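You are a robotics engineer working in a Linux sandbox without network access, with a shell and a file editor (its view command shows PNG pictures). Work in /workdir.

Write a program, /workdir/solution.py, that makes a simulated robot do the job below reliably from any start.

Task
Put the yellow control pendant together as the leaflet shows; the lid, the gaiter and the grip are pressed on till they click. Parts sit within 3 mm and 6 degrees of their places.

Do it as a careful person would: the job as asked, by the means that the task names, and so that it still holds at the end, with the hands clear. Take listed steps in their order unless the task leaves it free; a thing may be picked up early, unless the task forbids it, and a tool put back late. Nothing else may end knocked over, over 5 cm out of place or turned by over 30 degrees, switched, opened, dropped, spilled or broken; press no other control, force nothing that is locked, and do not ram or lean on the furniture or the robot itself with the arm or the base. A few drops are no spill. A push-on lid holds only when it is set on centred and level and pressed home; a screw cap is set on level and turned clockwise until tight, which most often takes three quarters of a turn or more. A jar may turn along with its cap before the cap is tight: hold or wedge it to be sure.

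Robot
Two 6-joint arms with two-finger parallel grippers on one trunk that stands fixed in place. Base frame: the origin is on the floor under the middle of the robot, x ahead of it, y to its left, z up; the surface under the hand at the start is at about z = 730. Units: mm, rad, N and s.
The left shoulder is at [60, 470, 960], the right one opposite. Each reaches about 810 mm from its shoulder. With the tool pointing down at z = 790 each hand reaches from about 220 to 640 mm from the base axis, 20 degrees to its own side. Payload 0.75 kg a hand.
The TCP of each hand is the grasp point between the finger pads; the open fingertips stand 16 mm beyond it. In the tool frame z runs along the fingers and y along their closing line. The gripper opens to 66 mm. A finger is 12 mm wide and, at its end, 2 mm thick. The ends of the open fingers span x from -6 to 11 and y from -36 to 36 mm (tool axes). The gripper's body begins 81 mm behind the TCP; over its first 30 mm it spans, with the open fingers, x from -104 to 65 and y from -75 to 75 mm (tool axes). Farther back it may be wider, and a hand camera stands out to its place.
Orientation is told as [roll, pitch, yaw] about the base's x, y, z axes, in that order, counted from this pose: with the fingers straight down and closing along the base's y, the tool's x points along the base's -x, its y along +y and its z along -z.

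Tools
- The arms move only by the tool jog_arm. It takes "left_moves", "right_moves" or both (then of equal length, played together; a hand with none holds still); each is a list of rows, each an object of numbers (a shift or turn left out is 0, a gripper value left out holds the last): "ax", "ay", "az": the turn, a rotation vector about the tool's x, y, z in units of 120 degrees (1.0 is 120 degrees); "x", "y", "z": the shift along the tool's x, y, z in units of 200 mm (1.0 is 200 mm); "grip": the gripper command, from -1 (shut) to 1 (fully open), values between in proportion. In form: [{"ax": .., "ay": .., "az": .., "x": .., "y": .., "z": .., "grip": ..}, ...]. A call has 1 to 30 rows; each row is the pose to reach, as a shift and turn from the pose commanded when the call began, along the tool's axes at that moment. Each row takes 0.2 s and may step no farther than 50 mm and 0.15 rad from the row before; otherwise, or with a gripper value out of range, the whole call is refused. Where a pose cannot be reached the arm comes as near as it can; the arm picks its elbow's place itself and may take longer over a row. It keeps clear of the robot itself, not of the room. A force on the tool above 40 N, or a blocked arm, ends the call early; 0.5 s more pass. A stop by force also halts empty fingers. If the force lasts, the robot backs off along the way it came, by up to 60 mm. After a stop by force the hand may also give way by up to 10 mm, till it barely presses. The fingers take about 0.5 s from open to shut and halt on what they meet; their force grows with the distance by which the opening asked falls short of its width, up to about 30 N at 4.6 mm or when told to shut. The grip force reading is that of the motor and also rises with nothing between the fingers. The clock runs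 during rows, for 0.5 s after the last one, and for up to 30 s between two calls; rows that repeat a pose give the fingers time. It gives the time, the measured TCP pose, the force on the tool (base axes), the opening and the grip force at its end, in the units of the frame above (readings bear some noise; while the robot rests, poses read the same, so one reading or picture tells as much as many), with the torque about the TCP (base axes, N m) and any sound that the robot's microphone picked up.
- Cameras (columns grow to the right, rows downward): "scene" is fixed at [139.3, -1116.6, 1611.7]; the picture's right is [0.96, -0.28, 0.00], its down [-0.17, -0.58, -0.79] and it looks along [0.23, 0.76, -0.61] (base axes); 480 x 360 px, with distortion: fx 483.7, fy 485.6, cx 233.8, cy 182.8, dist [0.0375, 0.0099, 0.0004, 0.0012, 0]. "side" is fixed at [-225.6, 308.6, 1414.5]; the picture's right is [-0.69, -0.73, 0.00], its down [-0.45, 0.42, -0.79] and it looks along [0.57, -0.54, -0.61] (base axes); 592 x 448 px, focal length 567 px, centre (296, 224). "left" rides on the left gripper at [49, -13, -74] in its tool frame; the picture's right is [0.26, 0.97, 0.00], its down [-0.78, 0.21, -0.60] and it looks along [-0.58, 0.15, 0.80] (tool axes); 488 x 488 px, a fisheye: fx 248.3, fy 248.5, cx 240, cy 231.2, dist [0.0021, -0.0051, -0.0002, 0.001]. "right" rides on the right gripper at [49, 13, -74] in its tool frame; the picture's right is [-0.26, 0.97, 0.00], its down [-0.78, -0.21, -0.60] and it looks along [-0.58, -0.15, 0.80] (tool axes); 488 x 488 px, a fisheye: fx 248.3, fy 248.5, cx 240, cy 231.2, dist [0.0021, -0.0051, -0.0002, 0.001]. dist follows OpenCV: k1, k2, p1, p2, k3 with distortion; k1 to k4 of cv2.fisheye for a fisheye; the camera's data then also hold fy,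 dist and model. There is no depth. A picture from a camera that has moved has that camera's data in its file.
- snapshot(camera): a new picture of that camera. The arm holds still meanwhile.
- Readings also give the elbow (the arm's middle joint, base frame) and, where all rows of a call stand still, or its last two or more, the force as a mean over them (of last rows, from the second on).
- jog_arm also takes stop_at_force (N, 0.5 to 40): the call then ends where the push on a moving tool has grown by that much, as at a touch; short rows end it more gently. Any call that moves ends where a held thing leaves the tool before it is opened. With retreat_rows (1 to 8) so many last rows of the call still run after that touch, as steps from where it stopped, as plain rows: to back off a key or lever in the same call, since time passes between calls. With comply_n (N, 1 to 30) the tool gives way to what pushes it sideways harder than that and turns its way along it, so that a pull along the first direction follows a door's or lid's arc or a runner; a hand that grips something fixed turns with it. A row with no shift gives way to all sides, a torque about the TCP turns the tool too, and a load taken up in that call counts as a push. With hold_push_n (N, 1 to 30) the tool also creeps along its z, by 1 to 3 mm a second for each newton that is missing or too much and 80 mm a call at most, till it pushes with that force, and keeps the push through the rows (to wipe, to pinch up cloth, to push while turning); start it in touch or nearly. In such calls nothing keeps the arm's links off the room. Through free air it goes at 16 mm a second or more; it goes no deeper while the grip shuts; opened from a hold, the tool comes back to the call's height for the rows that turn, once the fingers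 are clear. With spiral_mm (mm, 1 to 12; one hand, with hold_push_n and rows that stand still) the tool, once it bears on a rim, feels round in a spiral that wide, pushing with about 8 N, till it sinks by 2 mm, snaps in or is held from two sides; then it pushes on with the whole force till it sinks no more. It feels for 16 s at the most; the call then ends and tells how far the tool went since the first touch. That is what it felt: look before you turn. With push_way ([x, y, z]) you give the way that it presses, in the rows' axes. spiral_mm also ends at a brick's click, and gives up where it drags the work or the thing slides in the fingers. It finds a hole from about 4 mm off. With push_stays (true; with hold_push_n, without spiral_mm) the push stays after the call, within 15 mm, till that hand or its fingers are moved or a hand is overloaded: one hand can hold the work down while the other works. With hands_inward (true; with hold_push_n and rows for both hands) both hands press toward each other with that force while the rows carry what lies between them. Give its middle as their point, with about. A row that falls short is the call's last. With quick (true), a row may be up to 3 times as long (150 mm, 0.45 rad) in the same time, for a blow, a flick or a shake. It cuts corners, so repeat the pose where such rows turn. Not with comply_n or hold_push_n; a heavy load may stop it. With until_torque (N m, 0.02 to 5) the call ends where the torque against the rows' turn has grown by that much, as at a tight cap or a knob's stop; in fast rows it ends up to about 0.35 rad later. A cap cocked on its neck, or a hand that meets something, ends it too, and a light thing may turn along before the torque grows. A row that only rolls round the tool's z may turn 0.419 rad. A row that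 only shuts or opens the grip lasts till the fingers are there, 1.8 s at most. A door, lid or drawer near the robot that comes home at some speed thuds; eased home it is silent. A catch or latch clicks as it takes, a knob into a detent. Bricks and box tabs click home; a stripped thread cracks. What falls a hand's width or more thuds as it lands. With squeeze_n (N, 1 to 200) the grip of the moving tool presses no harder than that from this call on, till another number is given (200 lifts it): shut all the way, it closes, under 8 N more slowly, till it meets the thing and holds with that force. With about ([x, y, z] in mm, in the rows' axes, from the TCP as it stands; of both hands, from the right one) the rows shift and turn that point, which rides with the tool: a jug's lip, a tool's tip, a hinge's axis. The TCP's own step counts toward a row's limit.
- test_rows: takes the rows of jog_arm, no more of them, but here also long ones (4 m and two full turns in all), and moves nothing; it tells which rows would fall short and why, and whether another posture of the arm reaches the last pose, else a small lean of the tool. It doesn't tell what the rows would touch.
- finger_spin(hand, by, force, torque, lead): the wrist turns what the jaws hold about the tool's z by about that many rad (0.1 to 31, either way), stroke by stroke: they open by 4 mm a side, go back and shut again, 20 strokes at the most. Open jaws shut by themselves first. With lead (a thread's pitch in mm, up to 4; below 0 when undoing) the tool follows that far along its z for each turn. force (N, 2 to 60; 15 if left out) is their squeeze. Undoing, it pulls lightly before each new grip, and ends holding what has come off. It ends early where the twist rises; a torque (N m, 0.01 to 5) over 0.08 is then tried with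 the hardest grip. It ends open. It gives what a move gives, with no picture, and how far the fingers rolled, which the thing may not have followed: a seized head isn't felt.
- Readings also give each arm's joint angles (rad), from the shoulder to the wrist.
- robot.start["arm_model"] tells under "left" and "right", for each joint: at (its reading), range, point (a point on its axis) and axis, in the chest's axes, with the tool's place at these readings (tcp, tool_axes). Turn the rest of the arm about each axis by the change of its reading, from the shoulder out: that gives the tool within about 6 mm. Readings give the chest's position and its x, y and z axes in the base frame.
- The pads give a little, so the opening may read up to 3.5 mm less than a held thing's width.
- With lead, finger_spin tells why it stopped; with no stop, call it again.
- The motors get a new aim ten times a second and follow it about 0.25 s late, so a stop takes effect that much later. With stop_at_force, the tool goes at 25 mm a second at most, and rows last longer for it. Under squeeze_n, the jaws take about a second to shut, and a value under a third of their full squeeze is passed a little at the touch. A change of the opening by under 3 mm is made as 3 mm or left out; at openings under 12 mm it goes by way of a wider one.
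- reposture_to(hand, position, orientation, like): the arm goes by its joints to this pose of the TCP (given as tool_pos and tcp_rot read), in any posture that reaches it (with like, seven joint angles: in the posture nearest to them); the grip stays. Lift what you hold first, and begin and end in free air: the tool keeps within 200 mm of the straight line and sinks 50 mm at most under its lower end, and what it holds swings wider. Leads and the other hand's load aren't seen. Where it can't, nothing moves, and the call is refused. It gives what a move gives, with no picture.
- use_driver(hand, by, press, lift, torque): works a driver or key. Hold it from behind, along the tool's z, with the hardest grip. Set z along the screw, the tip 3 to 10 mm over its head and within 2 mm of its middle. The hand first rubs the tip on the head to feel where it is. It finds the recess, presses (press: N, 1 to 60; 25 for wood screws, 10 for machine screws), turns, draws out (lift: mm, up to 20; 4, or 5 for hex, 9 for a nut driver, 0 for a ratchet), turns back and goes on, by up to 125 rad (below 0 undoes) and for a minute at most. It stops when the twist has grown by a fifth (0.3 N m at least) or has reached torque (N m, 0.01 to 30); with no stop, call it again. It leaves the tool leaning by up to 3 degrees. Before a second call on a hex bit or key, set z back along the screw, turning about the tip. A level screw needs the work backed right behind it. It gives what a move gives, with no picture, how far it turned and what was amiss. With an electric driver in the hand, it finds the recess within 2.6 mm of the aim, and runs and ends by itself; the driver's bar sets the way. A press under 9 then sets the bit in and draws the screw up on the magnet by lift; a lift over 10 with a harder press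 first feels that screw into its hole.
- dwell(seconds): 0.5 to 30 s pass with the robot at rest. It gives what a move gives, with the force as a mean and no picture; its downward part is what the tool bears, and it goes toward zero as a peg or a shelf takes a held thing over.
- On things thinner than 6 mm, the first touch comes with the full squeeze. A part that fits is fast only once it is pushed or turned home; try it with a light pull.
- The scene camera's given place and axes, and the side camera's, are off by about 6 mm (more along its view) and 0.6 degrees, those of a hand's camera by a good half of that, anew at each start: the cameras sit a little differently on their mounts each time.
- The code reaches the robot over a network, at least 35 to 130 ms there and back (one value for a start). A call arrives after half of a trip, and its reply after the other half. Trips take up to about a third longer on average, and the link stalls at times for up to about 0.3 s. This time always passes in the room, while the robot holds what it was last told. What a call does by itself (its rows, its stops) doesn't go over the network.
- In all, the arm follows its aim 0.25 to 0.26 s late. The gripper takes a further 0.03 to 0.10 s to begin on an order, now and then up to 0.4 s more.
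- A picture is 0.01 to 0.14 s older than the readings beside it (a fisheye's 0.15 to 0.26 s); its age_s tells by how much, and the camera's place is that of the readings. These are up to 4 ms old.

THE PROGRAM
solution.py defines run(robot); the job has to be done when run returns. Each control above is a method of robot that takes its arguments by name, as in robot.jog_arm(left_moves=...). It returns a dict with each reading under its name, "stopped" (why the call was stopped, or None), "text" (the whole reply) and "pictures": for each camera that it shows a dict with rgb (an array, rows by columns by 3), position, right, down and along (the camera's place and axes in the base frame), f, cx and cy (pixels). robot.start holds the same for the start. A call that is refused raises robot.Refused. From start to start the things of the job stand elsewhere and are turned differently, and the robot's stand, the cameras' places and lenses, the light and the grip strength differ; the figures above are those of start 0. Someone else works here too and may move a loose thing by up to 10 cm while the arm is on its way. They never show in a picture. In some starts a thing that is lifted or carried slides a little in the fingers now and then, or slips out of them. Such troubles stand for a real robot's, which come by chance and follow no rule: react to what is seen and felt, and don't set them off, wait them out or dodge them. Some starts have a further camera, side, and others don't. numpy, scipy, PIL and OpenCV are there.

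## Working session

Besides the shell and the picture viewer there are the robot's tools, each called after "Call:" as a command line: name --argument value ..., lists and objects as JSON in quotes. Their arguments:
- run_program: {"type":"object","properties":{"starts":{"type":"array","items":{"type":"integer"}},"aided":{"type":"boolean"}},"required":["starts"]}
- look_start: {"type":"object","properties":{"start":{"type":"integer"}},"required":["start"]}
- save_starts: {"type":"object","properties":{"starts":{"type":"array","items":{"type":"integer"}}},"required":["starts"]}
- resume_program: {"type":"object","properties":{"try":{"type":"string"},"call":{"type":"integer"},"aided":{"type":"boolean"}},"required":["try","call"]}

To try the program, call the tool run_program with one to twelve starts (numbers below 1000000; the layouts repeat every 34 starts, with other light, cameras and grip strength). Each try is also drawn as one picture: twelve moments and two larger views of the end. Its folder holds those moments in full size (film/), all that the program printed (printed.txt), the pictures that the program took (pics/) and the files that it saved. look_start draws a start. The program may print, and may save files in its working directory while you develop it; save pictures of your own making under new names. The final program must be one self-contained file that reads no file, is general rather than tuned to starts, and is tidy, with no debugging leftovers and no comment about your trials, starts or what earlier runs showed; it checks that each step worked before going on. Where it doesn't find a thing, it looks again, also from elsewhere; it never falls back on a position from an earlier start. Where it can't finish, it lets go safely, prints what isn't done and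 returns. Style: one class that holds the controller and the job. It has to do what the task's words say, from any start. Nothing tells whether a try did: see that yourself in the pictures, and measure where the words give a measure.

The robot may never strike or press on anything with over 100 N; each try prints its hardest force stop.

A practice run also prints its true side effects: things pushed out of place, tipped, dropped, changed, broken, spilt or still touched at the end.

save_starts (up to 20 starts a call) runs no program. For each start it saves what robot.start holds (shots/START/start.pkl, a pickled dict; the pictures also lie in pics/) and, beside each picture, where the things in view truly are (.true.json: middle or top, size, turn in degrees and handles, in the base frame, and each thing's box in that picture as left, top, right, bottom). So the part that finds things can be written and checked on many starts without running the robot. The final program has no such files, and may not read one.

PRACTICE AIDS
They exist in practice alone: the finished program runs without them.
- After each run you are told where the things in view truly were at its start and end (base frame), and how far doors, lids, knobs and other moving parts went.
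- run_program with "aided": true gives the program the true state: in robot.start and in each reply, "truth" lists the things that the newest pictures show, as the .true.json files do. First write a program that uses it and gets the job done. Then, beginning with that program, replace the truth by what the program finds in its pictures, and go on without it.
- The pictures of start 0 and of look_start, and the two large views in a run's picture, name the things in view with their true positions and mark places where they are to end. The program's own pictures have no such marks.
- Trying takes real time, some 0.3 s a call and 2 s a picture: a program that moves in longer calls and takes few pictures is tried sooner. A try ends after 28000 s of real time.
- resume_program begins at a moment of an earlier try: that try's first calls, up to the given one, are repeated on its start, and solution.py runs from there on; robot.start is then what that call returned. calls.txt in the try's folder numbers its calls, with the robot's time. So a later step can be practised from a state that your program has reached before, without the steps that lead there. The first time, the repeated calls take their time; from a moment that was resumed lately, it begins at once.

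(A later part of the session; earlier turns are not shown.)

```bash
cd /workdir && cat src/f_ctl.py
```

```text
# ---------------------------------------------------------------- the controller and the job

ROW_UNITS = np.repeat([200.0, np.radians(120)], 3)
STIFFNESS = np.array([250e3, 280e3, 220e3, 75e3, 75e3, 75e3])
PARKS = {"left": (330, 300, 950), "right": (330, -330, 950)}
RELAY = (300, -30)
DETOUR = 1.0
SIGHT = unit([-0.25, 0, 0.97])
# Places to look at, in a first and a second sweep of the table.
SWEEPS = ([(540, 130), (320, 110), (290, -120), (540, -120), (540, -420), (290, -400)],
          [(430, 230), (620, 40), (250, 20), (420, -30), (620, -270), (420, -520), (230, -260), (420, -270)])
# Views of the case that tell an arm's errors: the distance, the hand's lean, the side that it leans to, and its roll.
CASE_VIEWS = {"right": [(260, 0, 0, -0.7), (220, 0, 0, 0.8), (200, 0.5, 0, 0), (200, 0.45, 1.5, -1.5), (200, 0.45, -1.5, 1.5),
                        (200, 0.3, 3.1, -2.3)],
              "left": [(330, 0.5, 0, 0), (330, 0.6, 0, 1.2), (330, 0.6, 0, -1.2)]}
UNSURE = (15, 15, 15, 0.08, 0.08, 0.08)
NEAR, FAR = (8, 5, 3, 1.5), (20, 14, 9, 6, 4, 2.5, 1.5)


class Trouble(Exception):
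    """A step did not go as it should."""


class PendantJob:
    """Puts the control pendant together."""

    def __init__(self, robot):
        self.robot, self.reply, self.clicked, self.phase = robot, robot.start, False, 0
        self.left, self.right = Arm("left", robot.start), Arm("right", robot.start)
        self.arms = self.right, self.left
        self.case, self.leaflet, self.table = Thing(CASE), Thing(LEAFLET), None
        self.case_doubted = False
        board, lid = Thing(BOARD, self.case, (0, 0, 28)), Thing(LID, self.case, (0, 0, 41))
        self.parts = [*(Thing(GROMMET, self.case, (x, 0, 26)) for x in (-90, 90)),
                      *(Thing(DAMPER, self.case, (x, 0, 16)) for x in (-POST, POST)),
                      board,
                      Thing(KEYPAD, board, (KEYS, 0, 2)),
                      Thing(GASKET, self.case, (0, 0, 44)),
                      lid,
                      Thing(GAITER, lid, (STICK, 0, 11)),
                      Thing(COLLAR, lid, (STICK, 0, 14)),
                      Thing(GRIP, board, (STICK, 0, 60))]
        self.things = sorted([self.case, self.leaflet, Thing(REST), *self.parts], key=lambda thing: PLAINEST.index(thing.kind))

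    def scene(self, *without):
        """The things on the table whose places are known, as solids and poses."""
        return [(thing.solids, thing.pose) for thing in self.things if thing.pose is not None and thing not in without]

    def surroundings(self, thing):
        """All that may hide a thing: the other things and what the hands hold."""
        return self.scene(thing) + [(arm.load.thing.solids, arm.pose @ arm.load.pose) for arm in self.arms if arm.load]

    # ------------------------------------------------------------ moving

    def jog(self, arm, aims, grip=None, **options):
        """Send the arm through some commanded poses; tells whether it got through them."""
        for first in range(0, len(aims), 30):
            origin, rows = arm.forward(arm.aim), []
            for aim in aims[first:first + 30]:
                change = (gap(origin, aim) / ROW_UNITS).round(7)
                rows.append(dict(zip(("x", "y", "z", "ax", "ay", "az"), change.tolist())))
                if grip is not None:
                    rows[-1]["grip"] = float(np.clip(2 * grip / OPEN - 1, -1, 1))
            self.reply = self.robot.jog_arm(**{arm.side + "_moves": rows}, **options)
            stopped = self.reply["stopped"]
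            arm.read(self.reply)
            arm.aim = arm.reading if stopped else arm.solve(aim)
            self.clicked |= any(sound in self.reply["text"] for sound in ("snap", "click"))
            if arm.load and (arm.opening < 2 or "left the tool" in (stopped or "")):
                thing, arm.load = arm.load.thing, None
                raise Trouble(f"the {thing.kind.name} slipped out of the fingers")
            if stopped:
                return False
        return True

    def steer(self, arm, aims, **options):
        """Move the joints' aims through some values, in steps that fit a row."""
        poses, last = [], arm.aim
        for aim in aims:
            probes = [arm.forward(q) for q in np.linspace(last, aim, 7)]
            steps = [gap(a, b) for a, b in zip(probes, probes[1:])]
            count = int(6 * max(max(norm(s[:3]) / 42, norm(s[3:]) / 0.125) for s in steps)) + 1
            poses += [arm.forward(q) for q in np.linspace(last, aim, count + 1)[1:]]
            last = aim
        return self.jog(arm, poses + poses[-1:], **options)

    def follow(self, arm, path, **options):
        """Move through some joint angles in free air, making up for the joints' sag and play."""
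        rest, play = arm.reading + arm.sag(arm.reading), arm.play(arm.reading)
        arm.aim = np.clip(arm.aim, rest - 1.4 * play, rest + 1.4 * play)
        slack, last, aims = (arm.aim - rest) / play, arm.angles, []
        for q in path:
            slack = np.where(np.abs(q - last) > 0.002, np.sign(q - last), slack)
            aims.append(q - arm.error(q) + arm.sag(q) + slack * arm.play(q))
            last = q
        return self.steer(arm, aims, **options)

    def glide(self, arm, target, **options):
        """Go along a straight line to a near pose."""
        start, change = arm.pose, gap(arm.pose, target)
        shares = np.linspace(0, 1, int(norm(change[:3]) / 15) + 3)[1:]
        return self.follow(arm, [arm.nearest(start @ step(change * share)) for share in shares], **options)

    def shifted_aim(self, arm, shift):
        """The commanded pose, not turned, that shifts the tool by so much in base axes."""
        origin, place = arm.forward(arm.aim), arm.pose[:3, 3]
        effects = [arm.forward(arm.angles + arm.solve(shifted(origin, 0.1 * e)) - arm.aim)[:3, 3] - place for e in np.eye(3)]
        return shifted(origin, np.linalg.solve(np.transpose(effects), 0.1 * np.asarray(shift, float)))

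    def slide(self, arm, shift, pace=8.0, **options):
        """Go on by a shift without turning; the joints keep their play if it continues the last move."""
        origin, goal = arm.forward(arm.aim), self.shifted_aim(arm, shift)
        shares = np.linspace(0, 1, int(norm(shift) / pace) + 2)[1:]
        return self.jog(arm, [shifted(origin, (goal - origin)[:3, 3] * s) for s in [*shares, 1]], **options)

    def swing(self, arm, aim, **options):
        """Come to a commanded pose from above and from one side, so that the play is always taken up alike."""
        q = arm.solve(aim)
        back = (2 * arm.play(q) + [0.004, 0.008, 0.006, 0, 0, 0]) * [-1, -1, -arm.elbow_way, 0, 0, 0]

        def away(shares):
            return shifted(aim, arm.wrist(q + back * [*shares, 0, 0, 0]) - arm.wrist(q))

        shares = [(0, 1, 0), (1, 1, 1), (1, 1, 1), (0.3, 1, 0.3), (0, 1, 0), (0, 0.5, 0), (0, 0.15, 0), (0, 0, 0), (0, 0, 0)]
        return self.jog(arm, [away(s) for s in shares], **options)

    def settle(self, arm, target, near=0.4, square=0.009, **options):
        """Bring the tool to a pose in free air, ready to go straight down from it."""
        q = arm.solve(target)
        arm.elbow_way = 1 if arm.wrist(q)[2] - 8 > arm.shoulder[2] else -1
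        aim = q - arm.error(q) + arm.sag(q) + arm.play(q) * [1, 1, arm.elbow_way, 0, -1, 0]
        self.follow(arm, [arm.solve(shifted(target, 6 * UP))], **options)
        self.swing(arm, arm.forward(aim))
        for _ in range(6):
            miss = gap(arm.pose, target)
            if norm(miss[:3]) < near and norm(miss[3:]) < square:
                break
            self.correct(arm, target, square)

    def correct(self, arm, target, square=0.009):
        """One step toward a near pose; a small turn is left out, since turning unsettles the wrist."""
        if norm(gap(arm.pose, target)[3:]) > square:
            return self.swing(arm, arm.forward(arm.aim + arm.solve(target) - arm.angles))
        return self.swing(arm, self.shifted_aim(arm, (target - arm.pose)[:3, 3]))

    def wiggle(self, arm, size, twist):
        """Rub the tool's tip to and fro in all directions, with the wrist alone, and twist it a little."""
        origin, aims = arm.forward(arm.aim), []
        hand = arm.hand * origin[:3, 2]
        for row in range(1, 28):
            self.phase += 1
            shift = size * np.sin(row * np.pi / 3) * about_z(0.125 * self.phase)[:, 0]
            rock = np.cross(hand, shift) / arm.hand ** 2
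            rock[2] = twist * np.sin(0.73 * self.phase) * (row < 27)
            aims.append(frame(origin[:3, 3] + shift, turn(rock) @ origin[:3, :3]))
        return self.jog(arm, aims + [origin])

    def stand_room(self, arm, pose, opening):
        """How far the hand would keep from the robot's own stand, which the arm judges by its readings."""
        q, points = arm.solve(pose), np.vstack([HAND_POINTS, finger_points(round(opening))])
        points = np.vstack([apply(pose, points), apply(arm.forward(q - arm.error(q) + arm.sag(q)), points)])
        return np.maximum(points[:, 0] - STAND_FRONT, points[:, 2] - STAND_TOP).min()

    def room_at(self, arm, pose, scene):
        """How far the hand and its load would be from the things at a pose."""
        points = [HAND_POINTS, finger_points(round(arm.opening))]
        if arm.load:
            points.append(apply(arm.load.pose, arm.load.thing.kind.points))
        return min(clearance(apply(pose, np.vstack(points)), scene), self.stand_room(arm, pose, arm.opening) + 14)

    def travel(self, arm, target, **options):
        """Go up, across and down to a pose, high enough to clear all things; a load is kept low."""
        start, scene = arm.pose, self.scene()

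        def leg(pose, height, inward):
            rise = height - pose[2, 3]
            return [arm.nearest(shifted(pose, UP * rise * s), inward * s ** 3) for s in np.linspace(0, 1, int(rise / 25) + 2)]

        ways, lowest = [], max(start[2, 3], target[2, 3], TABLE_HEIGHT + (0 if arm.load else 120))
        for rise, inward in ((0, 0), (20, 0), (45, 0), (70, 0), (100, 0), (45, 60), (100, 70), (130, 140), (200, 200)):
            up, down = leg(start, lowest + rise, inward), leg(target, lowest + rise, inward)[::-1]
            across = np.linspace(up[-1], down[0], int(np.abs(up[-1] - down[0]) @ [600, 600, 300, 200, 200, 100] / 25) + 2)
            ways.append((min(self.room_at(arm, arm.forward(q), scene) for q in across), [*up[1:], *down]))
            if ways[-1][0] > 20:
                break
        room, path = best_of(ways)
        self.note('travel', arm.side, target[:3, 3], len(ways), room)
        if not self.follow(arm, path, **options):
            raise Trouble(f"the {arm.side} arm was stopped on its way")
        if differ(arm.pose, arm.forward(path[-1]), 12, 0.08):
            self.note('SHORT', gap(arm.pose, arm.forward(path[-1])), path[-1])
            self.follow(arm, path[-1:])
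            if differ(arm.pose, arm.forward(path[-1]), 12, 0.08):
                raise Trouble(f"the {arm.side} arm fell short")

    def park(self, arm):
        if norm(arm.pose[:3, 3] - PARKS[arm.side]) > 30:
            self.travel(arm, frame(PARKS[arm.side], TOOL_DOWN), grip=OPEN)

    def make_way(self, arm):
        self.park(self.left if arm is self.right else self.right)

    def press(self, arm, forces):
        """Push straight down with each of some forces in turn, till it clicks, and ease off."""
        rest, lead = arm.aim, arm.rates(arm.angles).T @ -UP / STIFFNESS
        start = arm.pose
        for force in forces:
            done = self.steer(arm, np.linspace(arm.aim, rest + force * lead, 5)[1:])
            self.note('press', force, (arm.pose - start)[:3, 3], gap(start, arm.pose)[3:] * 1e3, arm.force, arm.opening)
            if not done:
                return
            if self.clicked:
                break
        self.steer(arm, np.linspace(arm.aim, rest, 4)[1:])
        self.note('eased', (arm.pose - start)[:3, 3], arm.force)

    def grip(self, arm, opening, **options):
        return self.jog(arm, [arm.forward(arm.aim)] * 3, grip=opening, **options)

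    # ------------------------------------------------------------ looking

    def look(self, arm):
        """A picture of a hand's camera, with its true pose and with the fingers marked."""
        picture = Picture(self.robot.snapshot(camera=arm.side)["pictures"][arm.side])
        picture.pose = arm.pose @ arm.mount
        picture.hide(fingers(round(arm.opening)), arm.pose)
        return picture

    def view(self, arm, point, distance, tilt=0.0, side=0.0, roll=0.0):
        """A picture of a point from about the asked direction, or None if the arm can't get there."""
        outward, scene = about_z(bearing(arm.shoulder, point)), self.scene()
        for extra in sorted(np.arange(-0.3, 0.85, 0.1), key=abs):
            axes = outward @ about_y(-extra) @ about_z(side) @ about_y(-tilt) @ about_z(roll - side) @ TOOL_DOWN
            tool = frame(point - axes @ (arm.mount[:3, 3] + distance * SIGHT), axes)
            if arm.spare(tool) > 5 and arm.room(arm.solve(tool)) > 0.01 and self.room_at(arm, tool, scene) > 19:
                self.make_way(arm)
                self.travel(arm, tool)
                return self.look(arm)
        return None

    def sweep(self, spots, roll):
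        """Pictures of some places on the table, each taken by a free hand, the nearer one if it can."""
        pictures = []
        for x, y in spots:
            point = np.array([x, y, TABLE_HEIGHT])
            for arm in sorted(self.arms, key=lambda arm: norm(point - arm.shoulder)):
                picture = None if arm.load else self.view(arm, point, 290, roll=roll - bearing(arm.shoulder, point) / 2)
                if picture:
                    pictures.append(picture)
                    break
        return pictures

    def refit(self, thing, picture, pose, spread=None, reaches=NEAR):
        """How well a thing's edges agree with a picture at best, near some pose, and the pose at which they do."""
        prior = information_in(pose, spread or thing.kind.spread, pose[:3, 3])
        pose, agreement, _ = fit_shape(picture, thing.solids, pose, prior, self.surroundings(thing), reaches)
        return agreement, pose

    def candidates(self, thing, pictures, area, **how):
        """Poses that a thing may have within an area, each with how well its colours and its edges agree."""
        kind = thing.kind
        turns = LEAFLET_TURNS if kind is LEAFLET else (0, 2 * np.pi / kind.symmetry)
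        patterns = [(Pattern(thing.solids, frame(UP * height)), frame(UP * height)) for height in kind.rests]
        for picture in pictures:
            covered = picture.covered(self.surroundings(thing))
            for pattern, stance in patterns:
                for score, place in pattern.match(picture, covered, area, turns):
                    if kind is LEAFLET:
                        yield score, 1.0, place
                        continue
                    place = place if thing.pose is None else kind.turned_like(place, thing.pose)
                    for yaw in (0, np.pi) if kind.symmetry == 1 else (0,):
                        yield score, *self.refit(thing, picture, place @ frame(yaw=yaw) @ stance, **how)

    def find(self, thing, pictures, **how):
        """Look for a thing all over some pictures; tells whether they show it."""
        area = LEAFLET_AREA if thing is self.leaflet else WORK_AREA
        found = self.candidates(thing, pictures, area, **how)
        confidence, pose = best_of((score * agreement, pose) for score, agreement, pose in found)
        self.note('find', thing.kind.name, confidence, None if pose is None else self.versus(thing, pose))
        if confidence > thing.kind.sure:
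            thing.pose = pose
        return confidence > thing.kind.sure

    def locate(self, thing, picture, **how):
        """Find a thing again, where it was or nearby; tells whether the picture shows it."""
        agreement, pose = self.refit(thing, picture, thing.pose, **how)
        first = agreement
        if agreement < 0.72:
            found = self.candidates(thing, [picture], thing.pose[:2, 3] + [[-130], [130]], **how)
            agreement, pose = best_of([(agreement, pose), *((fit - 0.08, other) for score, fit, other in found
                                                           if score * fit > 0.7 * thing.kind.sure)])
        self.note('locate', thing.kind.name, first, agreement, gap(thing.pose, pose) * [1, 1, 1, 1e3, 1e3, 1e3])
        if agreement > 0.3:
            thing.pose = pose
        return agreement > 0.3

    def review(self, picture, *without):
        """Follow up things that a picture should show and does not; tells whether one has moved."""
        moved = False
        for thing in self.things:
            if thing.pose is None or thing in (self.leaflet, *without) or norm(thing.pose[:3, 3] - picture.pose[:3, 3]) > 300:
                continue
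            if picture.shows(picture.project(apply(thing.pose, thing.kind.points))).mean() > 0.7:
                before = thing.pose
                if self.refit(thing, picture, before)[0] < 0.3 and self.locate(thing, picture):
                    moved |= differ(before, thing.pose, 10, 0.3)
        return moved

    def search(self, things, near=None):
        """Look for some things, first at a likely place and then all over the table; gives those still missing."""
        for spots, roll in zip(([] if near is None else [near[:2]], *SWEEPS), (0, 0, 0.9)):
            if things and spots:
                pictures = self.sweep(spots, roll)
                things = [thing for thing in things if not self.find(thing, pictures)]
        return things

    def see_load(self, arm, picture):
        """Fit the pose of a held part, which may have slid in the fingers; tells whether the picture shows it."""
        load, fits = arm.load, []
        squashed = load.thing.kind is GASKET and arm.opening < 0.85 * load.width and load.width > 50
        solids = gasket_shape((arm.opening + 0.8) / load.width) if squashed else load.thing.solids
        for spread, reaches, doubt in (((1.5, 0.3, 0.7, 0.01, 0.04, 0.02), NEAR, 0), ((5, 0.5, 5, 0.02, 0.25, 0.05), FAR, 0.08)):
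            prior = information_in(load.pose, spread, FINGERTIP)
            pose, agreement, _ = fit_shape(picture, solids, arm.pose @ load.pose, prior, self.scene(), reaches)
            self.note('  fit', agreement, gap(load.pose, inverse(arm.pose) @ pose) * [1, 1, 1, 1e3, 1e3, 1e3]) if agreement < 0.45 or differ(arm.pose @ load.pose, pose, 3, 0.06) else 0
            if not differ(arm.pose @ load.pose, pose, 18, 0.5):
                fits.append((agreement - doubt, inverse(arm.pose) @ pose))
        agreement, pose = best_of(fits)
        self.note('load', agreement, None if pose is None else gap(load.pose, pose) * [1, 1, 1, 1e3, 1e3, 1e3], arm.opening)
        if agreement > 0.3 and (not squashed or differ(load.pose, pose, 5, 0.06)):
            load.pose = pose
        return agreement > 0.3

    # ------------------------------------------------------------ getting ready

    def find_fingers(self, arm):
        """Learn the seat of a hand's camera from the outline of its fingers."""
        information = np.diag(MOUNT_SPREAD ** -2.0)
        for opening in (24, OPEN):
            self.grip(arm, opening)
            picture = self.look(arm)
            picture.hidden[:HAND_ROW] = 0
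            tool, agreement, information = fit_shape(picture, fingers(round(arm.opening)), arm.pose, information, reaches=FAR)
            arm.mount = inverse(tool) @ picture.pose
            self.note('fingers', arm.side, agreement, arm.mount[:3, 3])
        arm.finger_sighting = inverse(arm.mount), surety(information, [0.3, 0.3, 0.3, 0.005, 0.005, 0.005])

    def calibrate(self):
        """Fit both arms' offsets, their cameras' seats and the case's pose to all sightings; gives the misfit that is left."""
        def misfits(change):
            case = self.case.pose @ step(change[:6])
            return np.r_[case[2, :2] / 0.001, (case[2, 3] - TABLE_HEIGHT) / 0.5,
                         self.right.misfits(change[6:18], case), self.left.misfits(change[18:], case)]

        scale = np.repeat([1, 0.01, *2 * [0.01, 0.01, 1, 0.01]], 3)
        fit = least_squares(misfits, np.zeros(30), x_scale=scale, ftol=1e-3, max_nfev=20)
        self.case.pose = self.case.pose @ step(fit.x[:6])
        for arm, change in zip(self.arms, np.split(fit.x[6:], 2)):
            arm.offsets, arm.mount = arm.offsets + change[:6], arm.mount @ step(change[6:])
        self.note('calib', np.degrees(self.right.offsets), np.degrees(self.left.offsets), self.case.pose[:3, 3], np.degrees(heading(self.case.pose)), fit.fun.std())
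        return fit.fun.std()

    @staticmethod
    def label_evidence(picture, pose):
        """Above zero if a picture shows the label on the case's front wall or a bare back wall; below zero the other way round."""
        evidence = 0.0
        for sign, turned in zip((1, -1), CASE.turns):
            wall = pose @ turned
            middle, beside = apply(wall, LABEL), apply(wall, LABEL + np.sign(LABEL) * [50, 0, 0])
            facing, pixels = unit(middle - picture.pose[:3, 3]) @ wall[:3, 1], picture.project(np.stack([middle, beside]))
            paler = np.diff(tone(picture.sample(pixels))[..., 2], axis=0)[0]
            evidence += sign * np.mean((paler - 0.3) * picture.shows(pixels).all(0) * (facing - 0.15).clip(0))
        return evidence

    def learn_arms(self):
        """Learn the arms' errors and the case's pose from views of the case; tells whether these agree."""
        for spot in [(430, -170), *SWEEPS[0][::-1]]:
            pictures = self.sweep([spot], 0)
            self.find(self.leaflet, pictures)
            if self.find(self.case, pictures, spread=UNSURE, reaches=FAR):
                break
        else:
            return False
        label = 0.0
        for arm in self.arms:
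            for view in CASE_VIEWS[arm.side]:
                picture, expected = self.view(arm, apply(self.case.pose, 30 * UP), *view), self.case.pose
                if picture and self.locate(self.case, picture, spread=UNSURE, reaches=FAR):
                    seen, _, information = fit_shape(picture, CASE.solids, self.case.pose, UNSURE, reaches=NEAR[2:])
                    arm.sightings.append((arm.reading, inverse(picture.pose) @ seen, surety(information, [0.2] * 3 + [0.0015] * 3)))
                    label += self.label_evidence(picture, seen)
                    self.case.pose = expected
                    if self.calibrate() > 2.6:
                        return False
        self.note('label', label)
        self.case.pose = self.case.pose @ CASE.turns[int(label < 0)]
        return len(self.right.sightings) >= 4 and len(self.left.sightings) >= 2 and abs(label) > 0.02

    def get_ready(self):
        """Learn the robot's own errors, and find all the things."""
        for arm in self.arms[::-1]:
            self.park(arm)
            self.find_fingers(arm)
        mounts = [arm.mount for arm in self.arms]
        for _ in range(4):
            for arm, mount in zip(self.arms, mounts):
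                arm.offsets, arm.mount, arm.sightings = np.zeros(6), mount, []
            if self.learn_arms():
                break
        else:
            raise Trouble("the case was not seen clearly")
        self.search([thing for thing in self.things if thing is not self.case])
        feet = np.vstack([apply(pose, skin(solids, 50)) for solids, pose in self.scene()])
        self.table = np.percentile(feet[feet[:, 2] < TABLE_HEIGHT + 14, :2], (0, 100), 0)
```

```bash
cd /workdir && cat src/e_shapes.py src/g_plan.py
```

```text
# ---------------------------------------------------------------- the hand and the things

OPEN = 66.0
FINGERTIP = np.array([2.0, 0.0, 15.5])
BLADE = [(8.5, 0.1, 14.8), (-1.2, 0, 14.3), (8.5, 1.7, 14.8), (-1.2, 1.6, 14.3), (-26.6, 7.1, -57), (-26.6, 19, -57),
         (26.5, 6, -48.3), (18, 22, -32)]
KNUCKLE = [(19 + 8.9 * np.cos(a), y, -51.1 + 8.9 * np.sin(a)) for a in np.arange(12) * np.pi / 6 for y in (8, 26.4)]
ROOT = [(x, y, z) for x in (-17.7, 20) for y in (7.3, 26.4) for z in (-58, -85)]
PAD = [(x, y, z) for x in (-6, 6) for y in (0, 2) for z in (0, 15.5)]
HAND_POINTS = skin([box(BLACK, (-19, 14), (-75, 75), (-111, -74)), box(BLACK, (-30, 30), (-38, 38), (-200, -100)),
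                    box(BLACK, (-105, -20), (-23, 23), (-155, -99)), box(BLACK, (20, 64), (-26, 26), (-100, -68))], 10)
STAND_FRONT, STAND_TOP = 177.0, 836.5


@lru_cache(maxsize=None)
def fingers(opening, pieces=(0, 1, 2)):
    """The two fingers in the tool's frame."""
    return [Hull(BLACK, (np.array((BLADE, KNUCKLE, ROOT, PAD)[piece]) + [0, opening / 2, 0]) * [1, side, 1])
            for piece in pieces for side in (-1, 1)]


@lru_cache(maxsize=None)
def finger_points(opening):
    return np.vstack([skin(fingers(opening, (0, 3)), 4), skin(fingers(opening, (1, 2)), 20)])


def walls(colour, outer, inner, zs, x=0.0):
    """A rectangular frame, given by its outer and inner half sizes."""
    return [solid for k in (-1, 1) for solid in (
        box(colour, (x - outer[0], x + outer[0]), (k * inner[1], k * outer[1]), zs),
        box(colour, (x + k * inner[0], x + k * outer[0]), (-inner[1], inner[1]), zs))]


def case_shape():
    solids = [box(PLATE, (-110, 110), (-48, 48), (0.8, 11.8)), box(YELLOW, (-87.2, 87.2), (-21.3, 21.3), (11.8, 16))]
    for k in (-1, 1):
        solids += [box(YELLOW, (-93.1, 93.1), (k * 21.3, k * 27.1), (11.8, 44)),
                   box(YELLOW, (-88.6, 88.6), (k * 21.3, k * 23), (44, 47.4)),
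                   box(YELLOW, (k * 87.2, k * 93.1), (-21.3, 21.3), (11.8, 26)),
                   Round(MIRROR, 3, (16, 41.4), k * POST), Round(STEEL, 2.1, (41.4, 42.4), k * POST)]
        for j in (-1, 1):
            solids += [box(YELLOW, (k * 87.2, k * 93.1), (j * 8.45, j * 21.3), (26, 44)),
                       box(YELLOW, (k * 87.2, k * 88.6), (j * 13.2, j * 21.3), (44, 47.4))]
    return solids


def gasket_shape(squash=1.0):
    return walls(BLUE, (93, 27 * squash), (89.2, 23.2 * squash), (1, 3.2))


def leaflet_shape():
    """A pale wedge with the yellow drawings of the steps on its face."""
    drawings = [(-153, 197), (-51, 193), (51, 197), (153, 190), (-165, 103), (-52, 110), (50, 125), (140, 105),
                (-165, 28), (-88, 20), (50, 48), (150, 43)]
    return [Hull(TABLE, [(x, y, z) for x in (-210, 210) for y, z in ((-96, 0), (96, 0), (57, 265))]),
            *(Hull(YELLOW, [(x + i, 0.577 * (z + j) - 96 - k, z + j) for i in (-25, 25) for j in (-8, 8) for k in (0, 1)])
              for x, z in drawings)]


POST, KEYS, STICK = 62.0, -25.0, 36.0
LABEL = np.array([(x, -27.1, z) for x in np.linspace(-27, 27, 10) for z in (25, 29, 33)])
TILTS = np.radians([sign * angle for angle in (0, 10, 19, 26, 31, 36, 41, 47) for sign in (1, -1)][1:])
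ON_TABLE = (4, 4, 0.6, 0.004, 0.004, 0.12)


@dataclass
class Grasp:
    """The lowest point of a part that the fingertips reach, which way they close on it, and how wide it is there."""
    point: tuple
    heading: float
    width: float
    cost: float = 0.0
    seats: bool = True

    def pose(self, tilt):
        """The tool's pose in the part's frame; a tilted finger reaches the point with its lower corner."""
        side = np.array([5.0 * np.sign(tilt), 0, 0])
        return (frame(self.point, yaw=self.heading - np.pi / 2) @ frame(side * (1 - abs(tilt)), about_y(tilt) @ TOOL_DOWN)
                @ frame(side - FINGERTIP))


@dataclass(eq=False)
class Hold:
    """A grasp at some tilt, with the tool's pose in the part's frame."""
    grasp: Grasp
    pose: np.ndarray
    cost: float


@dataclass(eq=False)
class Kind:
    """A kind of thing; it looks the same after a turn by a whole circle divided by its symmetry.

    Heights above its seat: it comes in at arrival, is lined up at hover, meets the work at entry and is let go at drop.
    """
    name: str
    solids: list
    symmetry: int = 1
    grasps: tuple = ()
    squeeze: float = 15.0
    arrival: float = 0.0
    hover: float = 0.0
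    entry: float = 0.0
    drop: float = 0.0
    clicks: bool = False
    sure: float = 0.3
    rests: tuple = (0,)
    spread: tuple = ON_TABLE

    def __post_init__(self):
        self.points = skin(self.solids, 9)
        self.turns = [frame(yaw=2 * np.pi * k / self.symmetry) for k in range(self.symmetry)]
        self.height = max(solid.high[2] for solid in self.solids)

    def turned_like(self, pose, other):
        """Of the poses that look the same as one, the nearest to another."""
        return min((pose @ turn for turn in self.turns), key=lambda same: norm(gap(same, other)[3:]))


ROUND, ALONG, ACROSS = 24, (0.0, np.pi), (np.pi / 2, -np.pi / 2)
CASE = Kind("case", case_shape(), 2, spread=(3, 3, 1, 0.004, 0.004, 0.03))
GROMMET = Kind(
    "slot grommet",
    [box(BLACK, (-3.4, 3.4), (-8.1, 8.1), (0.6, 17.6)),
     *(box(BLACK, (k * 3.4, k * 7.45), (-12, 12), (0.6, 17.6)) for k in (-1, 1))],
    2, [Grasp((0, 0, 4.5), 0, 15), Grasp((0, 0, 8.5), 0, 15, 0.2), Grasp((0, 0, 4.5), np.pi / 2, 24, 0.6, False)], 20, arrival=36, hover=25, entry=18, sure=0.45)
DAMPER = Kind(
    "damper ring", [Round(RED, 8, (0, 11.7)), Round(BLACK, 3.5, (11.7, 11.75))],
    ROUND, [Grasp((0, 0, 3.5), 0, 16)], 5, arrival=44, hover=31, entry=26.5, drop=14)
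BOARD = Kind(
    "joystick board",
    [box(GREEN, (-71, 71), (-18, 18), (0, 2.1), [(-POST, 0, 3.8), (POST, 0, 3.8)]),
     box(BLACK, (STICK - 11, STICK + 11), (-10.8, 10.8), (2.1, 14)), Round(MIRROR, 4, (14, 75), STICK),
     *walls(WHITE, (26.6, 16.5), (23.7, 13.6), (2.1, 6), KEYS), *(Round(GOLD, 5.9, (2.1, 2.3), KEYS + x) for x in (-12, 12))],
    1, [*(Grasp((STICK, 0, 5.5), heading, 22) for heading in ALONG + ACROSS),
        *(Grasp((STICK, 0, 35), k * np.pi / 4, 8, 1.5, False) for k in range(8))], 30,
    arrival=36, hover=23, entry=14.5, sure=0.25, rests=(5,), spread=(5, 5, 5, 0.16, 0.16, 0.1))
KEYPAD = Kind(
    "keypad",
    [box(GREY, (-23.1, 23.1), (-13.1, 13.1), (0.5, 4.2)), *(Round(GREY, 7.9, (4.2, 27.4), x) for x in (-12, 12))],
    2, [*(Grasp((12, 0, 15.5), heading, 16) for heading in ACROSS), Grasp((0, 0, 15.5), 0, 40, 0.5, False)], 15,
    arrival=80, hover=7.5, entry=4, sure=0.25)
GASKET = Kind(
    "gasket", gasket_shape(),
    2, [*(Grasp((x, 0, 0.5), heading, 54, x / 80) for x in (0, 35, 70) for heading in ACROSS),
        *(Grasp((91.1, 0, 0.5), heading, 3.8, 1.5, False) for heading in ALONG)], 10,
    arrival=70, hover=8, entry=4, sure=0.4, rests=(12, 0), spread=(5, 5, 3, 0.02, 0.02, 0.06))
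LID = Kind(
    "lid",
    [box(YELLOW, (-93, 93), (-27, 27), (6.8, 11), [(KEYS - 12, 0, 9.5), (KEYS + 12, 0, 9.5), (STICK, 0, 11)]),
     Round(YELLOW, 14, (11, 15.5), STICK, bore=11)],
    1, [*(Grasp((x, 0, 6.3), heading, 54, abs(x) / 100) for x in (0, -30, 30) for heading in ACROSS),
        *(Grasp((x, 0, 6.3), heading, 54, 0.7, False) for x in (-60, 60) for heading in ACROSS),
        *(Grasp((STICK, 0, 11.8), k * np.pi / 4, 28, 1.0, False) for k in range(8))], 30,
    arrival=72, hover=13, entry=7, clicks=True)
GAITER = Kind(
    "gaiter",
    [Round(BLACK, 21.9, (0, 2.8)), Round(BLACK, 18.4, (2.8, 7)), Round(BLACK, (18.4, 10.1), (7, 27)), Round(BLACK, 7, (27, 33.8))],
    ROUND, [Grasp((0, 0, 28.5), 0, 14)], 15, arrival=62, hover=55, entry=24, clicks=True, sure=0.5)
COLLAR = Kind(
    "collar", [Round(STEEL, 25.2, (9.2, 9.5), bore=19.6)],
    ROUND, [Grasp((0, 0, 2), 0, 50.5)], 15, arrival=58, hover=24, entry=5, sure=0.35)
GRIP = Kind(
    "grip",
    [Round(RED, (9.4, 12.4), (0, 4)), Round(RED, 12.4, (4, 20)), Round(RED, (12.4, 10.8), (20, 25)), Round(RED, (10.8, 6), (25, 27))],
    ROUND, [Grasp((0, 0, 7.5), 0, 25)], 20, arrival=28, hover=19, entry=15, clicks=True, sure=0.55)
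REST = Kind(
    "board rest", [*(box(WOOD, (x - 7, x + 7), (-75, 75), (0, 12)) for x in (-40, 40)), box(WOOD, (-33, 33), (-12, 12), (0, 4))],
    2, sure=0.22)
LEAFLET = Kind("leaflet", leaflet_shape())
PLAINEST = [CASE, LEAFLET, LID, REST, BOARD, GASKET, GAITER, GRIP, COLLAR, KEYPAD, GROMMET, DAMPER]


class Thing:
    """A thing on the table; a part has its seat in the frame of the thing that takes it."""

    def __init__(self, kind, base=None, seat=(0, 0, 0)):
        self.kind, self.solids, self.base, self.seat, self.pose = kind, list(kind.solids), base, frame(seat), None
        self.holds = [Hold(grasp, grasp.pose(tilt), grasp.cost + (tilt / 0.6) ** 2) for grasp in kind.grasps for tilt in TILTS]

    @property
    def goal(self):
        return self.base.goal @ self.seat if self.base else self.pose


@dataclass
class Load:
    """A part in a hand, its pose in the tool's frame, and its width between the fingers."""
    thing: Thing
    pose: np.ndarray
    width: float


@dataclass
class Plan:
    """How an arm takes a part and sets it down, with the part's turn at both ends; with no spot it goes to its seat."""
    cost: float
    arm: Arm
    hold: Hold
    margin: float
    first_turn: np.ndarray
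    last_turn: np.ndarray
    spot: np.ndarray = None

    # ------------------------------------------------------------ planning

    def pose_cost(self, arm, tool, opening, above, scene):
        """How awkward it is to work at a pose and to come down to it; infinite where that can't be done."""
        top = shifted(tool, above * UP)
        spare = min(arm.spare(tool), arm.spare(top))
        room = min(arm.room(arm.solve(tool)), arm.room(arm.solve(top))) if spare > 0 else -1
        if room < 0:
            return np.inf
        tips, hand = apply(tool, finger_points(round(opening))), apply(tool, HAND_POINTS)
        tip_room = clearance(tips, scene, 6)
        hand_room = min(clearance(hand, scene, 25), hand[:, 2].min() - TABLE_HEIGHT)
        stand_room = self.stand_room(arm, tool, opening)
        if tip_room < 0.3 or hand_room < 9 or stand_room < 5:
            return np.inf
        return (max(0, 1 - stand_room / 20) ** 2 + max(0, 1 - spare / 30) ** 2 + max(0, 1 - room / 0.3) ** 2
                + (1 - tip_room / 6) ** 2 * 1.5 + (1 - hand_room / 25) ** 2)

    def ways(self, arm, kind, pose, holds, scene, above, margins):
        """For each hold that the arm can have on a part at a pose: its cost, the part's turn and the fingers' margin."""
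        found = {}
        for hold in holds:
            width = hold.grasp.width
            cost, k, margin = min((self.pose_cost(arm, pose @ turn @ hold.pose, width + 2 * margin, above, scene) - margin / 25, k, margin)
                                  for k, turn in enumerate(kind.turns) for margin in {min(m, (OPEN - width) / 2) for m in margins})
            if cost < np.inf:
                found[hold] = cost, kind.turns[k], margin
        return found

    def free_spots(self, thing, scene):
        """Poses in which a part can stand on the table, clear of other things; the handiest come first."""
        kind, (low, high) = thing.kind, self.table
        cells, eye = grid(low - 4, high + 4, 2), UP * 1e4
        depth = cast(scene, eye, unit(lifted(cells, TABLE_HEIGHT) - eye).reshape(-1, 3))[0].reshape(cells.shape[:2])
        room = 2 * ndimage.distance_transform_edt(np.isinf(depth)) * np.all((cells >= low) & (cells <= high), -1)
        places, found = grid(low, high, 12).reshape(-1, 2), []
        for yaw in np.arange(0, 2 * np.pi / kind.symmetry - 0.01, np.pi / 12):
            index = ((places[:, None] + (kind.points @ about_z(yaw).T)[:, :2] - cells[0, 0]) / 2).round()
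            least = ndimage.map_coordinates(room.T, np.moveaxis(index, -1, 0), order=0).min(1)
            costs = np.linalg.norm(places - RELAY, axis=1) / 400 + (1 - least / 25).clip(0) ** 2
            found += [(cost, frame([*place, TABLE_HEIGHT], yaw=yaw)) for cost, place in zip(costs[least > 7], places[least > 7])]
        given = []
        for _, spot in sorted(found, key=lambda pair: pair[0]):
            mark = np.r_[spot[:2, 3], 70 * spot[:2, 0]]
            if not given or np.linalg.norm(given - mark, axis=1).min() > 26:
                given.append(mark)
                yield spot

    def plan(self, thing):
        """The next move of a part: to its seat if an arm can do that well, or else to a better spot on the table."""
        kind, scene = thing.kind, self.scene(thing)

        def picks(arm, pose, holds):
            return self.ways(arm, kind, pose, holds, scene, 25, (3, 8))

        def moves(arm, first, last, spot=None):
            return [Plan(hold.cost + first[hold][0] + last[hold][0], arm, hold, first[hold][2], first[hold][1], last[hold][1], spot)
                    for hold in first if hold in last]

        def best(plans):
            return min(plans, key=lambda plan: plan.cost, default=None)

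        starts = {arm: picks(arm, thing.pose, thing.holds) for arm in self.arms}
        seats = self.ways(self.right, kind, shifted(thing.goal, kind.drop * UP),
                          [hold for hold in thing.holds if hold.grasp.seats], scene, kind.hover + 8, (1.5,))
        if not seats:
            raise Trouble(f"the seat of the {kind.name} is out of reach")
        ideal = min(hold.cost + way[0] for hold, way in seats.items())
        plans = moves(self.right, starts[self.right], seats)
        for tried, spot in enumerate(self.free_spots(thing, scene) if any(starts.values()) else ()):
            if plans and best(plans).cost < ideal + DETOUR + tried / 40:
                break
            firsts = [plan for arm in self.arms
                      for plan in moves(arm, starts[arm], self.ways(arm, kind, spot, starts[arm], scene, 25, (3,)), spot)]
            if firsts:
                first, onward = best(firsts), [plan.cost for plan in moves(self.right, picks(self.right, spot, seats), seats)]
                if first.arm is self.left and min(onward, default=9) > ideal + 2:
                    onward += [ideal + DETOUR + 1 + hold.cost + way[0] for hold, way in picks(self.right, spot, thing.holds).items()]
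                if onward:
                    cramped = max(0, 1 - clearance(apply(spot, kind.points), scene) / 16) ** 2
                    first.cost += min(onward) + DETOUR + 2 * cramped
                    plans.append(first)
        if not plans:
            raise Trouble(f"the {kind.name} is out of reach")
        return best(plans)
```

Call:
resume_program --try "023_start22" --call 231 --aided true

```text
start 22: the program ran to its end; ended at 719 s after 179 calls; force stops 0; side effects: none; picture: runs/024_start22/film.png
truly, at the start (base frame, mm): pendant case middle [417.0, -125.0, 754.0], turned 89.0 degrees; slot grommet middle [463.0, -297.0, 739.0], turned 90.0 degrees; damper ring middle [512.0, -53.0, 736.0], turned 57.0 degrees; slot grommet middle [535.0, -239.0, 739.0], turned -163.0 degrees; damper ring middle [320.0, -414.0, 736.0], turned 44.0 degrees; joystick board middle [368.0, 46.0, 767.0], turned 174.0 degrees; rubber keypad middle [308.0, -47.0, 744.0], turned 48.0 degrees; lid gasket middle [478.0, 125.0, 744.0], turned -90.0 degrees; clamp collar middle [338.0, -349.0, 734.0], turned 45.0 degrees; pendant lid middle [239.0, 111.0, 738.0], turned -99.0 degrees; stick gaiter middle [449.0, -371.0, 747.0], turned 21.0 degrees; stick grip middle [302.0, -245.0, 743.0], turned -92.0 degrees; wooden board rest middle [440.0, 125.0, 736.0], turned -90.0 degrees; pendant leaflet middle [704.0, -120.0, 863.0], turned -104.0 degrees
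truly, at the end (base frame, mm): pendant case middle [417.0, -125.0, 754.0], turned 89.0 degrees; slot grommet middle [415.0, -215.0, 765.0], turned 89.0 degrees; damper ring middle [416.0, -187.0, 752.0], turned -170.0 degrees; slot grommet middle [419.0, -35.0, 765.0], turned -90.0 degrees; damper ring middle [418.0, -63.0, 752.0], turned 150.0 degrees; joystick board middle [417.0, -125.0, 795.0], turned 89.0 degrees; rubber keypad middle [417.0, -150.0, 774.0], turned 89.0 degrees; lid gasket middle [413.0, -130.0, 779.0], turned -91.0 degrees; clamp collar middle [338.0, -349.0, 734.0], turned 45.0 degrees; pendant lid middle [239.0, 111.0, 738.0], turned -99.0 degrees; stick gaiter middle [449.0, -371.0, 747.0], turned 21.0 degrees; stick grip middle [302.0, -245.0, 743.0], turned -92.0 degrees; wooden board rest middle [440.0, 125.0, 736.0], turned -90.0 degrees; pendant leaflet middle [704.0, -120.0, 863.0], turned -104.0 degrees
[487.3] the gasket slipped out of the fingers
[542.0] the gasket was not found
[598.0] the gasket was not found
[654.7] the gasket was not found
[712.2] the gasket was not found
Stopped: the gasket slipped out of the fingers, the gasket was not found. Not fitted: gasket, lid, g cpu 39
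```

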